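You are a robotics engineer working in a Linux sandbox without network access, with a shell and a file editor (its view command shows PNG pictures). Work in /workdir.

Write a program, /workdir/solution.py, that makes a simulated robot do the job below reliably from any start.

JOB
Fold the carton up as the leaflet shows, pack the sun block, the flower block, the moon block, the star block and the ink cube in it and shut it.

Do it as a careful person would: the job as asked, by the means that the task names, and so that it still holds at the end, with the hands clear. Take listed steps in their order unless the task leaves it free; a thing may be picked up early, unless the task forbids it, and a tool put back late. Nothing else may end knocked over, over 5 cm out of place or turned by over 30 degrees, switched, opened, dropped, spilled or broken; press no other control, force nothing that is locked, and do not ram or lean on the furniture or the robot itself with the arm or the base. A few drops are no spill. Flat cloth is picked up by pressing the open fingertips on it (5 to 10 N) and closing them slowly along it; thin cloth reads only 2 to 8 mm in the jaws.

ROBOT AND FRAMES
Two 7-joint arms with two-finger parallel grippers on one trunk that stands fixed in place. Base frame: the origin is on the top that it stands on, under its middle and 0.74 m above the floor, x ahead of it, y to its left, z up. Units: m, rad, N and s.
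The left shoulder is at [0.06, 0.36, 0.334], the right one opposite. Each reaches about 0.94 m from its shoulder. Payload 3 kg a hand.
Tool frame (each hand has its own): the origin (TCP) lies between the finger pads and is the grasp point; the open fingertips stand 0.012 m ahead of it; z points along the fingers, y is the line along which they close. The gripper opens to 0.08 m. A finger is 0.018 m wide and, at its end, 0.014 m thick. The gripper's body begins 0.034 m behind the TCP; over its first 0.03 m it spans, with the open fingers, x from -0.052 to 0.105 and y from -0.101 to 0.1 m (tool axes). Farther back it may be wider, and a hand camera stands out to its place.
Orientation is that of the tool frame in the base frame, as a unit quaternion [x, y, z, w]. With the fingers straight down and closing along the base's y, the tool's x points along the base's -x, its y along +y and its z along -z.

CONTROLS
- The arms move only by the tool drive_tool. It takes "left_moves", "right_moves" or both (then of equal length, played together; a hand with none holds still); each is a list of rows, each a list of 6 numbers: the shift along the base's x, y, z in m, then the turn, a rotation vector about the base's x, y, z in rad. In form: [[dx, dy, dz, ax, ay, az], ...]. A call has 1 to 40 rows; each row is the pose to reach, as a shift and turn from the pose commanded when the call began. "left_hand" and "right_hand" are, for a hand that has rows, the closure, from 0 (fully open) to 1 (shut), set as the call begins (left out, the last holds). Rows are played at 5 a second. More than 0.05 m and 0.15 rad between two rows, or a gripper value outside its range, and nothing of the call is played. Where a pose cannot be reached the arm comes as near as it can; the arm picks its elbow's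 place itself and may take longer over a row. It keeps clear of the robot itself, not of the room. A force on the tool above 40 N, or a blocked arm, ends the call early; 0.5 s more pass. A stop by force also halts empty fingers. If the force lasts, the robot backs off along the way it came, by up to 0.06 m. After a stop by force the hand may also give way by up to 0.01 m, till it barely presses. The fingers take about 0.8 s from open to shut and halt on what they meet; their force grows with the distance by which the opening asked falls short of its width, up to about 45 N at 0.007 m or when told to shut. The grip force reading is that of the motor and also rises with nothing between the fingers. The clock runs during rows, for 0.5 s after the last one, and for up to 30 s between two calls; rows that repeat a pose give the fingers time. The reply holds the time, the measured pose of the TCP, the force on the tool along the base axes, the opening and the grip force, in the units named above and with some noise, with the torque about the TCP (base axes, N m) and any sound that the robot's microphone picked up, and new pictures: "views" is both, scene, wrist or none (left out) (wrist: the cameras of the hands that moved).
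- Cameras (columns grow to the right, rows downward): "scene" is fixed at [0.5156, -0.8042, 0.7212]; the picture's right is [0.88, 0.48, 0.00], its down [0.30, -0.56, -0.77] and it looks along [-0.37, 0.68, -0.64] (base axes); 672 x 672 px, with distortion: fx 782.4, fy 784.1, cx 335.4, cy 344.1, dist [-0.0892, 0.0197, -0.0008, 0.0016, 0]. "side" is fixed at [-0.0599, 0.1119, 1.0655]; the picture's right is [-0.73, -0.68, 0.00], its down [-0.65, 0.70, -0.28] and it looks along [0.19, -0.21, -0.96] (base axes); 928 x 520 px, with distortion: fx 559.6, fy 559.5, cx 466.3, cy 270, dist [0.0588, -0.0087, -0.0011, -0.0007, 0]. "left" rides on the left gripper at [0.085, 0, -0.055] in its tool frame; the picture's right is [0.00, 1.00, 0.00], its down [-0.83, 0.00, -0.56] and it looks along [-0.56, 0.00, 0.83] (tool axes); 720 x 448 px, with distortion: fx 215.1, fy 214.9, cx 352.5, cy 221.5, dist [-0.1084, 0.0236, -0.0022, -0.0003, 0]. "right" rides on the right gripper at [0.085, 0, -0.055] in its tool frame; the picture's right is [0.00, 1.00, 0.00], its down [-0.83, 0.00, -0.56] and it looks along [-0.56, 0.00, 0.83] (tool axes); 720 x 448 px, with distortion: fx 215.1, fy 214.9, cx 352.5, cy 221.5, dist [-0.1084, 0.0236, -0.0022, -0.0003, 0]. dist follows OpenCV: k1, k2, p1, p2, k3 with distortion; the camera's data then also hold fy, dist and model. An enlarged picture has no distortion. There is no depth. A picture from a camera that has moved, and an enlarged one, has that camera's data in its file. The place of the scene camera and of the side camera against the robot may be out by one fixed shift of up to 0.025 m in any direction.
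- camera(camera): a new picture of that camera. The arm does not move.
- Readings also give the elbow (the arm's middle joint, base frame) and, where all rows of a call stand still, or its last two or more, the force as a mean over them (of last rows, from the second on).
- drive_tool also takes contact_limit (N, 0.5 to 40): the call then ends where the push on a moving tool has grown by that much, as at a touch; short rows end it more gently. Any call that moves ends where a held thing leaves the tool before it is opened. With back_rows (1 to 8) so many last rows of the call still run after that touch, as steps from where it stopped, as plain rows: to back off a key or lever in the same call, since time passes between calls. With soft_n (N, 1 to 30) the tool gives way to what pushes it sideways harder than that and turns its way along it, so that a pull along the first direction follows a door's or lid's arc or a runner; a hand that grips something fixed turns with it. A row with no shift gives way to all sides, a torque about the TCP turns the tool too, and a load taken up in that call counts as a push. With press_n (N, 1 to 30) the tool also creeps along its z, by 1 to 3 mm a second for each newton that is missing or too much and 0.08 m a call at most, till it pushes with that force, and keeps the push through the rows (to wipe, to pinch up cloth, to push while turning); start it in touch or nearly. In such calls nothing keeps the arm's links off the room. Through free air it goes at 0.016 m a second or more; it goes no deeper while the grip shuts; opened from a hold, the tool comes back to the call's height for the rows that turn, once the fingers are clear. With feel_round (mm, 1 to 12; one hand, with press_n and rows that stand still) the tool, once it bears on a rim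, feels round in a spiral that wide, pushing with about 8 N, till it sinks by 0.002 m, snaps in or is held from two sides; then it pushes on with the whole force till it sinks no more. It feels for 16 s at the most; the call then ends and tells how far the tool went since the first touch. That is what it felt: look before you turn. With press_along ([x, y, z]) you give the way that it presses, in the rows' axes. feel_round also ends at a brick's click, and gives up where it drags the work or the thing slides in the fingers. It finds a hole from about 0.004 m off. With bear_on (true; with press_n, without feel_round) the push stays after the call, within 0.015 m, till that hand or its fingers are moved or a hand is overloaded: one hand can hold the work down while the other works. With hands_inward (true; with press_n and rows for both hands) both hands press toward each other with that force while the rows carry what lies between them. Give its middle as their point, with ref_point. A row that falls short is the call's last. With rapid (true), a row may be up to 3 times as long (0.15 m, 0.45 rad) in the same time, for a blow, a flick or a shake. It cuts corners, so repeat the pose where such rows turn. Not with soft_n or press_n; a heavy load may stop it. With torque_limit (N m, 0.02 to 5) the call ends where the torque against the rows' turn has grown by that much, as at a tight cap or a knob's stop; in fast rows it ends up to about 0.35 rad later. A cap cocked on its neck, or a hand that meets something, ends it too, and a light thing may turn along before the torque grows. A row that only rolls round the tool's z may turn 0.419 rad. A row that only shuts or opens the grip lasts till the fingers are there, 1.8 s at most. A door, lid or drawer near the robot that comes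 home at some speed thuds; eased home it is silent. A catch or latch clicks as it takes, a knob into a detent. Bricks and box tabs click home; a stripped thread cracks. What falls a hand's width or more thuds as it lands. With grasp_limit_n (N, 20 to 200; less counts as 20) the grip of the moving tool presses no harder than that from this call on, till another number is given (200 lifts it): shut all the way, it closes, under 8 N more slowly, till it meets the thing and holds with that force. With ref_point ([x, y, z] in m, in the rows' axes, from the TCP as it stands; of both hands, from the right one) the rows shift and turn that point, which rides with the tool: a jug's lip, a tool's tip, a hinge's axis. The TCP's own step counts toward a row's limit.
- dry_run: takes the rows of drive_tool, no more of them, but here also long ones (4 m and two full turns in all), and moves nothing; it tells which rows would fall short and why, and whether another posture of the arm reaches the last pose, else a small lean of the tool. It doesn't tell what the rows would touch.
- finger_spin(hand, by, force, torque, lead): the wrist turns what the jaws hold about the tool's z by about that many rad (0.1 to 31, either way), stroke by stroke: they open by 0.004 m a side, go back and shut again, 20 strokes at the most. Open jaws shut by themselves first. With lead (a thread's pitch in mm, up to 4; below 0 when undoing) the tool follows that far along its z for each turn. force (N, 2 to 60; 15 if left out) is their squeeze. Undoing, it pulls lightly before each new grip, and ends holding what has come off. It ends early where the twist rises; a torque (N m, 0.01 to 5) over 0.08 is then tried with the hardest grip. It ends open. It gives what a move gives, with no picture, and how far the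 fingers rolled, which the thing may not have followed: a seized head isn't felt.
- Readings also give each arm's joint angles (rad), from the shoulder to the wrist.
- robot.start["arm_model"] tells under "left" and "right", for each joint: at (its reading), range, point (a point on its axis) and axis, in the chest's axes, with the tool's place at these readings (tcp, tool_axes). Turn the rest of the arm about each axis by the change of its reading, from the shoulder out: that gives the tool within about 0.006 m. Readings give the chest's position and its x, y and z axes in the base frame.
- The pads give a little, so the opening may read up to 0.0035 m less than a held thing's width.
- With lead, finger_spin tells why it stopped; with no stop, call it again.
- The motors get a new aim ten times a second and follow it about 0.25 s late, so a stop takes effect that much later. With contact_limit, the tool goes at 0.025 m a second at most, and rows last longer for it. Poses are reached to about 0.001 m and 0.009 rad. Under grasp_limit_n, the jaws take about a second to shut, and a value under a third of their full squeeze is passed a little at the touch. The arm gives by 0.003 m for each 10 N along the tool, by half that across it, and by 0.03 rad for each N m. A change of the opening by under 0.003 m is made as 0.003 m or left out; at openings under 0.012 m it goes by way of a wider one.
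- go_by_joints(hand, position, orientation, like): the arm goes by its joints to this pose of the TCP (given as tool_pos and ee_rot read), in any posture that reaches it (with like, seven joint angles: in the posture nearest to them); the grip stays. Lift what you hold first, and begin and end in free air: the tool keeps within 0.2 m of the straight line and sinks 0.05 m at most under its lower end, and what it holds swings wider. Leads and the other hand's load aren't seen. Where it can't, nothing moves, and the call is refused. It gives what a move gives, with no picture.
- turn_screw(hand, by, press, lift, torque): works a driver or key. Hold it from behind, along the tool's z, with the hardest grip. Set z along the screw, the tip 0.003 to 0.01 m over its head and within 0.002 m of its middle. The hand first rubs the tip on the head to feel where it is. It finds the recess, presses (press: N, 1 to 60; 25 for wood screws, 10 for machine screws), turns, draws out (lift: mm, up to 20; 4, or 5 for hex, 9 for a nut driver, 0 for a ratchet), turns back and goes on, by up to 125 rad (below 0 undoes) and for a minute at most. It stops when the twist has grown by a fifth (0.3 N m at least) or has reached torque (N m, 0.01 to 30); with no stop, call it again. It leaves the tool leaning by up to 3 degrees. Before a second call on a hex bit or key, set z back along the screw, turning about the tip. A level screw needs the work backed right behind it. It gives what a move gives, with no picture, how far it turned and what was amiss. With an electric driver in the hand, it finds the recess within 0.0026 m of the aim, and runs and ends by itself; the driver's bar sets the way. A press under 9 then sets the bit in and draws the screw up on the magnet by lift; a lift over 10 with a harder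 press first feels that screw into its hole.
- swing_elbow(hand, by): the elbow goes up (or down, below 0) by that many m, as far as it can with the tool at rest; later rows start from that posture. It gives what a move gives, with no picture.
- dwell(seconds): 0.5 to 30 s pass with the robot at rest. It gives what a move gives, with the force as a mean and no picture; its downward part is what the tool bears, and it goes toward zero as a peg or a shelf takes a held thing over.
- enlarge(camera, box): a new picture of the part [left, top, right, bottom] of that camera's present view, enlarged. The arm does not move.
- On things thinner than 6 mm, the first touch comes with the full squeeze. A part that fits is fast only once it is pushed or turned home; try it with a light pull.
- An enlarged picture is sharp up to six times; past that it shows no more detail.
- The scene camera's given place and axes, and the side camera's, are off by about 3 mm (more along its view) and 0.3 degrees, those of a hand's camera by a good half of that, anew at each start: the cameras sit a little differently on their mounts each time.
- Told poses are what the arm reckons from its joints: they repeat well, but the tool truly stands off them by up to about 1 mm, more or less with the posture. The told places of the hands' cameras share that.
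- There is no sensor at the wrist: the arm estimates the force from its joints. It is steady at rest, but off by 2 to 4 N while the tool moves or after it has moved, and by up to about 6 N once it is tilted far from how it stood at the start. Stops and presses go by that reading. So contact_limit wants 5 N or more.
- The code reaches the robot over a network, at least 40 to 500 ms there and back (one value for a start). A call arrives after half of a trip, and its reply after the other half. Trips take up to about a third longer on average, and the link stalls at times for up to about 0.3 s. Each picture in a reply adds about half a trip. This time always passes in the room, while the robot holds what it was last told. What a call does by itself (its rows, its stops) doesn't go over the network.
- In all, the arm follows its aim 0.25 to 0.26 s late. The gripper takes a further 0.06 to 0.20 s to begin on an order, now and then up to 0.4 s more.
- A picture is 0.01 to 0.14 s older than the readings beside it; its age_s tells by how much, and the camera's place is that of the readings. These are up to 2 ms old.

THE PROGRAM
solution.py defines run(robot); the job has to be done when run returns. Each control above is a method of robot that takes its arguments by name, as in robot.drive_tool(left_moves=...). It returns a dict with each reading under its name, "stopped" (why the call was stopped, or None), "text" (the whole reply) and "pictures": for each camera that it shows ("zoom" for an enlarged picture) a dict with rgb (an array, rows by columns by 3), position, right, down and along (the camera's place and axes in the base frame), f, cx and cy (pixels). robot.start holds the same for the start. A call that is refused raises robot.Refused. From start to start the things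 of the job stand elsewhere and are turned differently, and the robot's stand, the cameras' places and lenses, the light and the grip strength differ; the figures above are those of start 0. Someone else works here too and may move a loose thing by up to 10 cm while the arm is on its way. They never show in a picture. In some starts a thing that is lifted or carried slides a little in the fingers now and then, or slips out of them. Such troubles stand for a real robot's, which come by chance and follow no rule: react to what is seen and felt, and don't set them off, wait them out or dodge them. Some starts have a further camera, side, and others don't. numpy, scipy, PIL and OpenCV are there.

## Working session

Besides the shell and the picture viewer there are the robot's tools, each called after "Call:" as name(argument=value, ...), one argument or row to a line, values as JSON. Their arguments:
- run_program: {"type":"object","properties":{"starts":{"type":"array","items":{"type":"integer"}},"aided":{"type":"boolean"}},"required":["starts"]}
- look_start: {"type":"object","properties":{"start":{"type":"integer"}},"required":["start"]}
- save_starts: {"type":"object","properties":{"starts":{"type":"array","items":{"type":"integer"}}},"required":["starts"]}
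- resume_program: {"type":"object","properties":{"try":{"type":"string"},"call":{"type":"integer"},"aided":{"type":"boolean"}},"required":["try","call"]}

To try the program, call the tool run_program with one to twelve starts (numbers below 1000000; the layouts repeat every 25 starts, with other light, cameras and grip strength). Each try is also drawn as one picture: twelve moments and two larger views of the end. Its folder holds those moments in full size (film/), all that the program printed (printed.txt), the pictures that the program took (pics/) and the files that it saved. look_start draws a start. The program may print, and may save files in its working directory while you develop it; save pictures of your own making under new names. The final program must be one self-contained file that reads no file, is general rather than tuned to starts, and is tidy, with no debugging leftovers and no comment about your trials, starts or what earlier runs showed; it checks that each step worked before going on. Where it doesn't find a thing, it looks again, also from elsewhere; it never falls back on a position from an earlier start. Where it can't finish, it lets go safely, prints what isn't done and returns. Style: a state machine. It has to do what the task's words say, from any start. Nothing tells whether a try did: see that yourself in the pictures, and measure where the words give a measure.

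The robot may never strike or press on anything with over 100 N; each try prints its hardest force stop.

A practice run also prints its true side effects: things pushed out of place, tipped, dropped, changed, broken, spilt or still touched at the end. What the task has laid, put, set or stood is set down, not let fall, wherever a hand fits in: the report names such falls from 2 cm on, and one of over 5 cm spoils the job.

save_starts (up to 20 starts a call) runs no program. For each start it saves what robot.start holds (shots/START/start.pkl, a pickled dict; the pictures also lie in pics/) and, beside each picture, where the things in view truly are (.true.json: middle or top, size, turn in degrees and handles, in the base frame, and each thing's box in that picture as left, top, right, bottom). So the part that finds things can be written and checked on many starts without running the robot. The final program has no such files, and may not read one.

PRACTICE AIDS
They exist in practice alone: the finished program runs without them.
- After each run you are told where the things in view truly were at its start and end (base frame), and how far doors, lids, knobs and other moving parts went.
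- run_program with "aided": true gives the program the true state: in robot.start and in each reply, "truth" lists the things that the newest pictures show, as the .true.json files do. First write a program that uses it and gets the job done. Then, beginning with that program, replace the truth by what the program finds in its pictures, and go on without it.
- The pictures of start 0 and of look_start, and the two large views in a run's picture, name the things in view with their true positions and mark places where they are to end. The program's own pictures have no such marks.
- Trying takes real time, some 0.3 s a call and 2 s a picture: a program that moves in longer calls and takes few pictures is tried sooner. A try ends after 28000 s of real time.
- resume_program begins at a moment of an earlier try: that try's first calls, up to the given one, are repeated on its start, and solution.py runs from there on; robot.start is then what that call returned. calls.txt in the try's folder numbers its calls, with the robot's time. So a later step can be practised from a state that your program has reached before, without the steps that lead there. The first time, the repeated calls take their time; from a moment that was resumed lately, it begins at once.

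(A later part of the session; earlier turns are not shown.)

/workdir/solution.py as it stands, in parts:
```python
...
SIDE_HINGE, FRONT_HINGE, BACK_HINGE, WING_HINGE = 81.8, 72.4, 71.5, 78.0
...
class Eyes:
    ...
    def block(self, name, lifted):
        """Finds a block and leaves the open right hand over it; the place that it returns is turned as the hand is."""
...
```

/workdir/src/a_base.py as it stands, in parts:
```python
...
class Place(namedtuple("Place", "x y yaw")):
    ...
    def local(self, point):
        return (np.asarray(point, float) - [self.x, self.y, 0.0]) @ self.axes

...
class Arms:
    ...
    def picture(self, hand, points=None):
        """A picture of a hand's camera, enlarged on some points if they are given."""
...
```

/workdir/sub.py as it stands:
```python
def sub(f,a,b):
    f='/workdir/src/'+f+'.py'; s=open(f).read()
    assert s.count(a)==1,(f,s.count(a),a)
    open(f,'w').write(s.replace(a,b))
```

View /workdir/v/m.png

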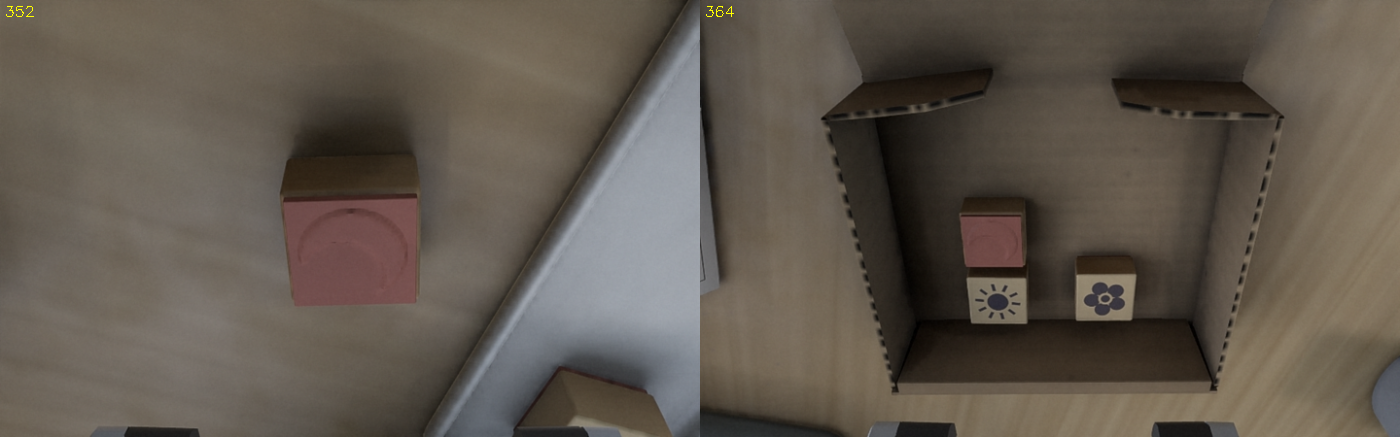

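```bash
cd /workdir; ./pk 107_start319 | tail -22 | cut -c1-150; ./pk 107_start323 | tail -22 | cut -c1-150; ./lg 107_start325 | grep -n -B3 -A2 "STOP" | grep -B3 -A2 -i "40\|overload\|blocked" | cut -c1-220 | head -30
```

```text
#368 Trouble: forced
#376   packed moon[ -29.    1. -180.] star[  25.    1. -180.] sun [ -30.  -35. -182.] flow[ 25. -41. -90.]
#382 Trouble: the ink cube is not to be seen
#389   packed star[  26.    1. -180.] moon[ -29.    1. -180.] sun [ -30.  -35. -183.] flow[ 25. -42. -90.]
#395 Trouble: the ink cube is not to be seen
#402   packed moon[ -29.    1. -181.] star[  26.    2. -180.] sun [ -29.  -35. -181.]
#408 Trouble: the flower block is not to be seen
#415   packed star[  26.    1. -180.] moon[ -29.    1. -180.] sun [ -30.  -35. -182.] flow[ -0. -53.  34.]
#421 Trouble: the ink cube is not to be seen
#428   packed moon[ -29.    1. -180.] star[  25.    1. -180.] sun [ -30.  -35. -182.] flow[ -1. -53. -52.]
#434 Trouble: the ink cube is not to be seen
#441   packed moon[ -29.    1. -180.] star[  26.    2. -180.] sun [ -30.  -35. -181.] flow[ 25. -42.  -1.]
#447 Trouble: the ink cube is not to be seen
#454   packed moon[ -29.    1. -180.] star[  25.    1. -180.] sun [ -30.  -35. -182.] flow[ 26. -42.  91.]
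#460 Trouble: the ink cube is not to be seen
#467   packed moon[ -29.    1. -180.] star[  26.    1. -179.] sun [ -30.  -36. -182.] flow[ -0. -53.  34.]
#473 Trouble: the ink cube is not to be seen
#480   packed moon[ -29.    1. -180.] star[  26.    2. -180.] sun [ -30.  -35. -182.] flow[ 26. -41.   0.]
#486 Trouble: the ink cube is not to be seen
#493   packed moon[ -30.    1. -181.] star[  25.    2. -180.] sun [ -30.  -35. -182.] flow[ -1. -53. -54.]
#499 Trouble: the ink cube is not to be seen
#502 Not done: pack the blocks; shut the lid; push the box back; put the tray back; put the leaflet back
#385 Trouble: forced
#393   packed star[  32.    0. -181.] sun [ -26.  -35. -180.] flow[-27.   1. -92.] moon[ 29. -41.  -1.]
#399 Trouble: the ink cube is not to be seen
#406   packed star[  32.    0. -181.] sun [ -26.  -35. -180.] flow[-27.   0.  -0.] moon[ 29. -42.   1.]
#412 Trouble: the ink cube is not to be seen
#419   packed star[  32.   -0. -182.] sun [ -26.  -36. -181.] flow[-27.   0.  -1.] moon[ 29. -41. -90.]
#425 Trouble: the ink cube is not to be seen
#432   packed star[  32.   -0. -181.] sun [ -26.  -36. -181.] flow[-27.   0. -91.] moon[ 29. -41.   0.]
#438 Trouble: the ink cube is not to be seen
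#445   packed star[  32.   -0. -181.] sun [ -26.  -36. -180.] flow[-27.   0.  -1.] moon[ 29. -41.   0.]
#451 Trouble: the ink cube is not to be seen
#458   packed star[  32.   -0. -181.] sun [ -26.  -36. -180.] flow[-27.   0. -91.] moon[ 29. -41.  90.]
#464 Trouble: the ink cube is not to be seen
#471   packed star[  31.   -0. -181.] sun [ -26.  -36. -181.] flow[-27.   0.  88.] moon[ 29. -41.   0.]
#477 Trouble: the ink cube is not to be seen
#484   packed star[  32.    0. -181.] sun [ -26.  -35. -180.] flow[-27.   0.  88.] moon[ 29. -41.  89.]
#490 Trouble: the ink cube is not to be seen
#497   packed star[  32.   -0. -181.] sun [ -26.  -36. -181.] flow[-27.   0.  -1.] moon[ 29. -41. -90.]
#503 Trouble: the ink cube is not to be seen
#510   packed star[  32.   -0. -181.] sun [ -26.  -36. -181.] flow[-27.   0.  89.] moon[ 29. -41.   0.]
#516 Trouble: the ink cube is not to be seen
#519 Not done: pack the blocks; shut the lid; push the box back; put the tray back; put the leaflet back
75-#390 Trouble while trying to pack the blocks: the box has moved
76:#393 drive r=192,211,29 F=0,-0,-1 op=30 STOP stopped in row 14 (right hand): the force on the tool changed by as much as was asked; the commanded pose now lies on th
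77-#399   see [279.2 -49.5 195.3] q=0.48 fw=89 wt=86 iw=94 bw=27 f=66 ns=89 nfe=90 nbe=89 nw=92 fs=89 ffe=90 fbe=84 fw=96 | err [ 0.2 -0.5  0.3] wt:94 iw:85
78-#401   see [280.8 -48.8 194.6] q=0.57 fw=89 wt=86 iw=94 bw=27 f=66 ns=89 nfe=90 nbe=89 nw=92 fs=89 ffe=90 fbe=84 fw=96 | err [ 1.8  0.2 -0.4] wt:94 iw:85
```

```bash
cd /workdir; python3 - <<'E'
from sub import sub
sub('c2_eyes','''                  if (np.abs(box.local([block.x, block.y, 0])) < [SIDE_HINGE, BACK_HINGE, 1]).all()}''','''                  if name in lifted and (np.abs(box.local([block.x, block.y, 0])) < [SIDE_HINGE, BACK_HINGE, 1]).all()}''')
sub('c2_eyes','''        A block that has been lifted may have slipped and no longer show its picture.''','''        Only blocks that have been lifted are sought; one of them may have slipped and no longer show its picture.''')
E
./mk; tail -5 solution.py; cat src/a_base.py
```

```text
ok None
        return call
def run(robot):
    try: _inner(_Tape(robot))
    except SystemExit: pass
    except Exception: print(_tb.format_exc())
"""Folds a mailer carton, packs five blocks in it and shuts it.

Lengths are in mm and angles in degrees. All work is planned with the lid lying
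toward the right arm; where it lies the other way, the whole scene is mirrored.

Carton axes: the origin is the middle of the base, v runs toward the lid and u
along the hinges of the front and the back. "Near" is the side wall at +u, which
faces the robot, and "far" is the one at -u.
"""
import re
from collections import Counter, namedtuple
from contextlib import suppress

import cv2
import numpy as np
from scipy.spatial.transform import Rotation

UP = np.array([0.0, 0.0, 1.0])
HANDS = ("left", "right")
ARM_BASE = {"left": np.array([60.0, 360.0]), "right": np.array([60.0, -360.0])}
TIP = 13.1          # the fingertips stand this far ahead of the TCP
FINGER = 9.5        # half the width of a finger
FINGER_END = 14.0   # thickness of a finger at its end
FULLY_OPEN = 80.0

# Joint angles from which a move keeps clear of the other arm, the mast and the joints' limits.
POSTURES = {
    "squeeze near": [1.0, 0.2, 0.4, 2.4, -0.15, 0.6, 1.55],
    "squeeze far": [0.0, -0.1, 0.6, 2.7, 0.1, 0.5, 0.5],
    "hold lid": [0.2, -0.35, 0.6, 3.0, 0.45, 0.5, -1.2],
    "hold front": [0.3, -0.3, 0.6, 3.0, 0.4, 0.5, -1.35],
    "near front ear": [1.8, -0.25, -0.5, 2.9, -0.35, 0.7, 1.35],
    "near back ear": [0.55, -0.4, 0.8, 2.9, 0.1, 0.9, 1.2],
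    "near wall": [0.5, -0.2, 0.8, 2.8, 0.1, 0.7, -1.8],
    "hold wall": [0.8, 0.0, 0.0, 2.7, 1.1, 0.4, -2.0],
    "raise front": [1.2, -0.1, -0.4, 2.9, 0.6, 0.2, -1.3],
    "roll front": [1.5, 0.0, -0.4, 2.9, 0.2, 0.2, 0.9],
    "rock": [0.2, 0.5, 0.9, 2.2, -0.7, 1.3, -0.2],
    "flap": [1.0, -0.6, -0.7, 2.9, -0.6, 0.8, 0.5],
    "pick": [0.3, 0.35, 1.1, 2.2, -0.45, 0.85, 0.05],
    "lid": [-0.3, -0.5, 1.0, 2.8, 0.6, 0.7, -1.6],
    "stop": [0.3, -0.1, 0.5, 2.7, 0.4, 0.4, -0.9],
    "tuck": [0.6, 0.1, 0.4, 2.9, 0.3, 0.0, -0.6],
}

Pose = namedtuple("Pose", "position axes")
Grip = namedtuple("Grip", "width taken_at")


class Trouble(Exception):
    """A step cannot go on as planned."""


# ---------------------------------------------------------------- geometry

def sin(degrees):
    return np.sin(np.radians(degrees))


def cos(degrees):
    return np.cos(np.radians(degrees))


def bearing(vector):
    return np.degrees(np.arctan2(vector[1], vector[0]))


def wrapped(degrees, period=360):
    return (degrees + period / 2) % period - period / 2


def turn(axis, degrees):
    axis = np.asarray(axis, float)
    return cv2.Rodrigues(axis / np.linalg.norm(axis) * np.radians(degrees))[0]


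def down(azimuth, lean=0.0, toward=None):
    """Tool axes with the fingers down and the camera toward an azimuth; the wrist may lean toward another."""
    toward = azimuth if toward is None else toward
    upright = turn(UP, azimuth) @ np.diag([1.0, -1.0, -1.0])
    return turn([-sin(toward), cos(toward), 0], lean) @ upright


def upright(x, y, z, azimuth):
    return Pose(np.array([x, y, z], float), down(azimuth))


def raised(pose, by):
    return Pose(pose.position + by * UP, pose.axes)


class Place(namedtuple("Place", "x y yaw")):
    """Where a thing lies on the table, and with that its own axes u, v, z."""

    @property
    def axes(self):
        return turn(UP, self.yaw)

    def point(self, local):
        return np.asarray(local, float) @ self.axes.T + [self.x, self.y, 0.0]

    def local(self, point):
        return (np.asarray(point, float) - [self.x, self.y, 0.0]) @ self.axes

    def tool(self, local, azimuth, lean=0.0, toward=None, touch=(0.0, 0.0)):
        """The pose that brings the point `touch` (tool x, y) of the fingertips to a point of the thing."""
        axes = down(self.yaw + azimuth, lean, None if toward is None else self.yaw + toward)
        return Pose(self.point(local) - axes @ [*touch, TIP], axes)

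    def near(self, other, distance, angle):
        return np.hypot(self.x - other.x, self.y - other.y) < distance and abs(wrapped(self.yaw - other.yaw)) < angle


# ---------------------------------------------------------------- the robot

class Arms:
    """The robot in mm and degrees, seen in a mirror if `mirrored` is set."""

    REST = {"left": upright(380, 300, 330, 170), "right": upright(350, -480, 330, 170)}
    PARK = upright(330, 660, 360, 228)
    CLEAR = 140.0       # above this height a hand may swing by its joints
    OVER_LID = 260.0    # the same, where it may have to pass a raised lid

    def __init__(self, robot):
        self.robot = robot
        self.reply = robot.start
        self.mirrored = False
        self.clicks = 0
        self.held = {}      # for each hand that holds something, its Grip
        self.aim = {hand: self.pose(hand) for hand in HANDS}
        self.cameras = {}

    def calibrate(self):
        """Finds how each hand's camera sits on its mount; the fingertips have to be in plain view."""
        for hand in HANDS:
            view, pose = View(self.robot.camera(camera=hand)["pictures"][hand]), self.pose(hand)
            self.cameras[hand] = view, pose, mount_error(view, pose, self.opening(hand))

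    def mirror(self):
        self.mirrored = not self.mirrored
        self.aim = {hand: self.pose(hand) for hand in HANDS}

    def _real(self, hand):
        return HANDS[1 - HANDS.index(hand)] if self.mirrored else hand

    @property
    def _flip(self):
        return np.diag([1.0, -1.0 if self.mirrored else 1.0, 1.0])

    def _call(self, control, **arguments):
        try:
            self.reply = control(**arguments)
        except self.robot.Refused as refusal:
            raise Trouble(str(refusal)) from refusal
        self.clicks += self.reply.get("heard", "").count("click")

    def pose(self, hand):
        name, flip = self._real(hand), self._flip
        axes = Rotation.from_quat(self.reply[name + "_ee_rot"]).as_matrix()
        return Pose(flip @ self.reply[name + "_tool_pos"] * 1000, flip @ axes @ flip)

    def opening(self, hand):
        return self.reply[self._real(hand) + "_opening"] * 1000

    def force(self, hand):
        return self._flip @ self.reply[self._real(hand) + "_wrist_force"]

    def go(self, left=None, right=None, step=30.0, hold=0, opening=None, swivel=7.5, **options):
        """Moves one hand or both in straight lines through a pose or a list of poses.

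        A row is `step` long and turns by `swivel` at the most, and `hold` rows stand still at the end.
        Returns False if a contact_limit ended the move.
        """
        ways = {hand: way if isinstance(way, list) else [way]
                for hand, way in zip(HANDS, (left, right)) if way is not None}
        rows = self._rows(ways, step, swivel)
        rows += rows[-1:] * hold
        setbacks = 0
        while rows:
            self._play(rows[:40], opening or {}, options)
            stopped, short = self.reply["stopped"], re.search(r"out of reach.*?row (\d+)", self.reply["text"])
            self.aim.update({hand: self.pose(hand) for hand in ways} if stopped or short else rows[:40][-1])
            if any(self.opening(hand) < grip.width / 2 for hand, grip in self.held.items()):
                raise Trouble("what was held slipped from the fingers")
            if stopped and "left the tool" not in stopped:
                if "contact_limit" in options:
                    return False
                raise Trouble(stopped)
            if not (stopped or short):
                rows = rows[40:]
                continue
            setbacks += 1
            if setbacks > 2:
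                raise Trouble(stopped or "a pose was out of reach")
            if short:
                self.lift_elbows(*ways)
            done = max(0, int((short or re.search(r"row (\d+)", stopped + " row 1"))[1]) - 1)
            rows = self._rows({hand: [row[hand] for row in rows[done:]] for hand in ways}, step, swivel)
        return True

    def _play(self, rows, opening, options):
        flip, call = self._flip, dict(options)
        for hand in rows[0]:
            start = self.aim[hand]
            call[self._real(hand) + "_moves"] = [
                [*(flip @ (row[hand].position - start.position) / 1000).tolist(),
                 *Rotation.from_matrix(flip @ row[hand].axes @ start.axes.T @ flip).as_rotvec().tolist()]
                for row in rows]
            if hand in opening:
                call[self._real(hand) + "_hand"] = 1 - float(opening[hand]) / FULLY_OPEN
                self.held.pop(hand, None)
        self._call(self.robot.drive_tool, **call)

    def _rows(self, ways, step, swivel):
        rows, last = [], {hand: self.aim[hand] for hand in ways}
        for index in range(max(map(len, ways.values()))):
            goal = {hand: way[min(index, len(way) - 1)] for hand, way in ways.items()}
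            shift = {hand: goal[hand].position - last[hand].position for hand in ways}
            twist = {hand: Rotation.from_matrix(goal[hand].axes @ last[hand].axes.T).as_rotvec() for hand in ways}
            count = max(1, *(np.linalg.norm(shift[hand]) / step for hand in ways),
                        *(np.degrees(np.linalg.norm(twist[hand])) / swivel for hand in ways))
            for share in np.linspace(0, 1, int(np.ceil(count - 1e-6)) + 1)[1:]:
                rows.append({hand: Pose(last[hand].position + share * shift[hand],
                                        Rotation.from_rotvec(share * twist[hand]).as_matrix() @ last[hand].axes)
                             for hand in ways})
            last = goal
        return rows

    def move(self, hand, way, opening=None, **options):
        return self.go(**{hand: way}, opening=None if opening is None else {hand: opening}, **options)

    def jaws(self, hand, opening):
        """Sets the fingers, waits for them and returns the opening that they reached."""
        self.move(hand, self.aim[hand], opening, hold=4)
        return self.opening(hand)

    def grasp(self, hand, least, most, pose=None):
        """Shuts the fingers, on the way to a pose if one is given, on something of a width between two limits."""
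        self.move(hand, pose or self.aim[hand], 0, hold=5)
        if not least < self.opening(hand) < most:
            raise Trouble("the fingers missed what they were to hold")
        self.held[hand] = Grip(self.opening(hand), self.aim[hand])

    def swing(self, hand, pose, posture=None):
        """Goes to a pose in free air by the joints, with the elbow straight up unless a posture is named."""
        side = 1 if hand == "right" else -1
        heading = bearing(pose.position[:2] - ARM_BASE[hand])
        roll = wrapped(side * (heading - bearing(pose.axes[:, 0]) + 180) + 45) - 45
        like = POSTURES[posture] if posture else np.radians([side * heading, 0, 0, 145, 0, 40, roll]).tolist()
        flip = self._flip
        self._call(self.robot.go_by_joints, hand=self._real(hand), position=(flip @ pose.position / 1000).tolist(),
                   orientation=Rotation.from_matrix(flip @ pose.axes @ flip).as_quat().tolist(), like=like)
        if self.reply["stopped"]:
            self.aim[hand] = self.pose(hand)
            raise Trouble(self.reply["stopped"])
        self.aim[hand] = pose

    def rise(self, hand, height=CLEAR):
        lack = height - self.aim[hand].position[2]
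        if lack > 5:
            self.move(hand, raised(self.aim[hand], lack), step=40)

    def arrive(self, hand, pose, opening=None, posture=None):
        """Comes down to a pose from above."""
        self.rise(hand)
        self.swing(hand, raised(pose, max(0.0, self.CLEAR - pose.position[2])), posture)
        self.move(hand, pose, opening, hold=2)

    def rest(self, *hands):
        for hand in hands:
            if np.linalg.norm(self.aim[hand].position - self.REST[hand].position) > 5:
                self.rise(hand)
                self.swing(hand, self.REST[hand])

    def park_left(self):
        """Swings the left arm far aside, which leaves the whole table to the right one."""
        if self.aim["left"] is not self.PARK:
            self.rest("left")
            self.swing("left", self.PARK)

    def lift_elbows(self, *hands):
        for hand in hands:
            self._call(self.robot.swing_elbow, hand=self._real(hand), by=0.15)

    def wait(self, seconds):
        self._call(self.robot.dwell, seconds=seconds)

    def back_off(self):
        """Returns a block that is still held to where it was taken, lets go of everything and takes the hands away."""
        blocks = {hand: grip.taken_at for hand, grip in self.held.items() if self.opening(hand) > 15}
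        self.held.clear()
        for hand, home in blocks.items():
            with suppress(Trouble):
                self.rise(hand, home.position[2] + 70)
                self.move(hand, raised(home, 70))
            with suppress(Trouble):
                self.move(hand, raised(self.aim[hand], home.position[2] - self.aim[hand].position[2]), step=5, contact_limit=8)
        busy = [hand for hand in HANDS if self.aim[hand].position[2] < 300]
        for hand in busy:
            with suppress(Trouble):
                self.jaws(hand, min(FULLY_OPEN, self.opening(hand) + 20))
                pose = self.aim[hand]
                self.move(hand, Pose(pose.position - 45 * pose.axes[:, 2], pose.axes), step=12)
        for hand in 2 * busy[::-1]:
            with suppress(Trouble):
                self.rise(hand, self.OVER_LID)
            with suppress(Trouble):
                self.rest(hand)

    def picture(self, hand, points=None):
        """A picture of a hand's camera, enlarged on some points if they are given."""
        name, now = self._real(hand), self.pose(hand)
        first, then, shift = self.cameras[name]
        if points is None:
            return View(self.robot.camera(camera=name)["pictures"][name], self._flip, shift)
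        height, width = first.rgb.shape[:2]
        pixels = first.project((points - now.position) @ now.axes @ self._flip @ then.axes.T + then.position)
        low, high = np.clip([pixels.min(0), pixels.max(0)], 0, [width, height])
        half = np.array([width, height]) / 2 * max(0.2, *((high - low) / [width, height]))
        middle = np.clip((low + high) / 2, half, [width, height] - half)
        box = np.r_[middle - half, middle + half].round().astype(int).tolist()
        return View(self.robot.enlarge(camera=name, box=box)["pictures"]["zoom"], self._flip, shift)
```

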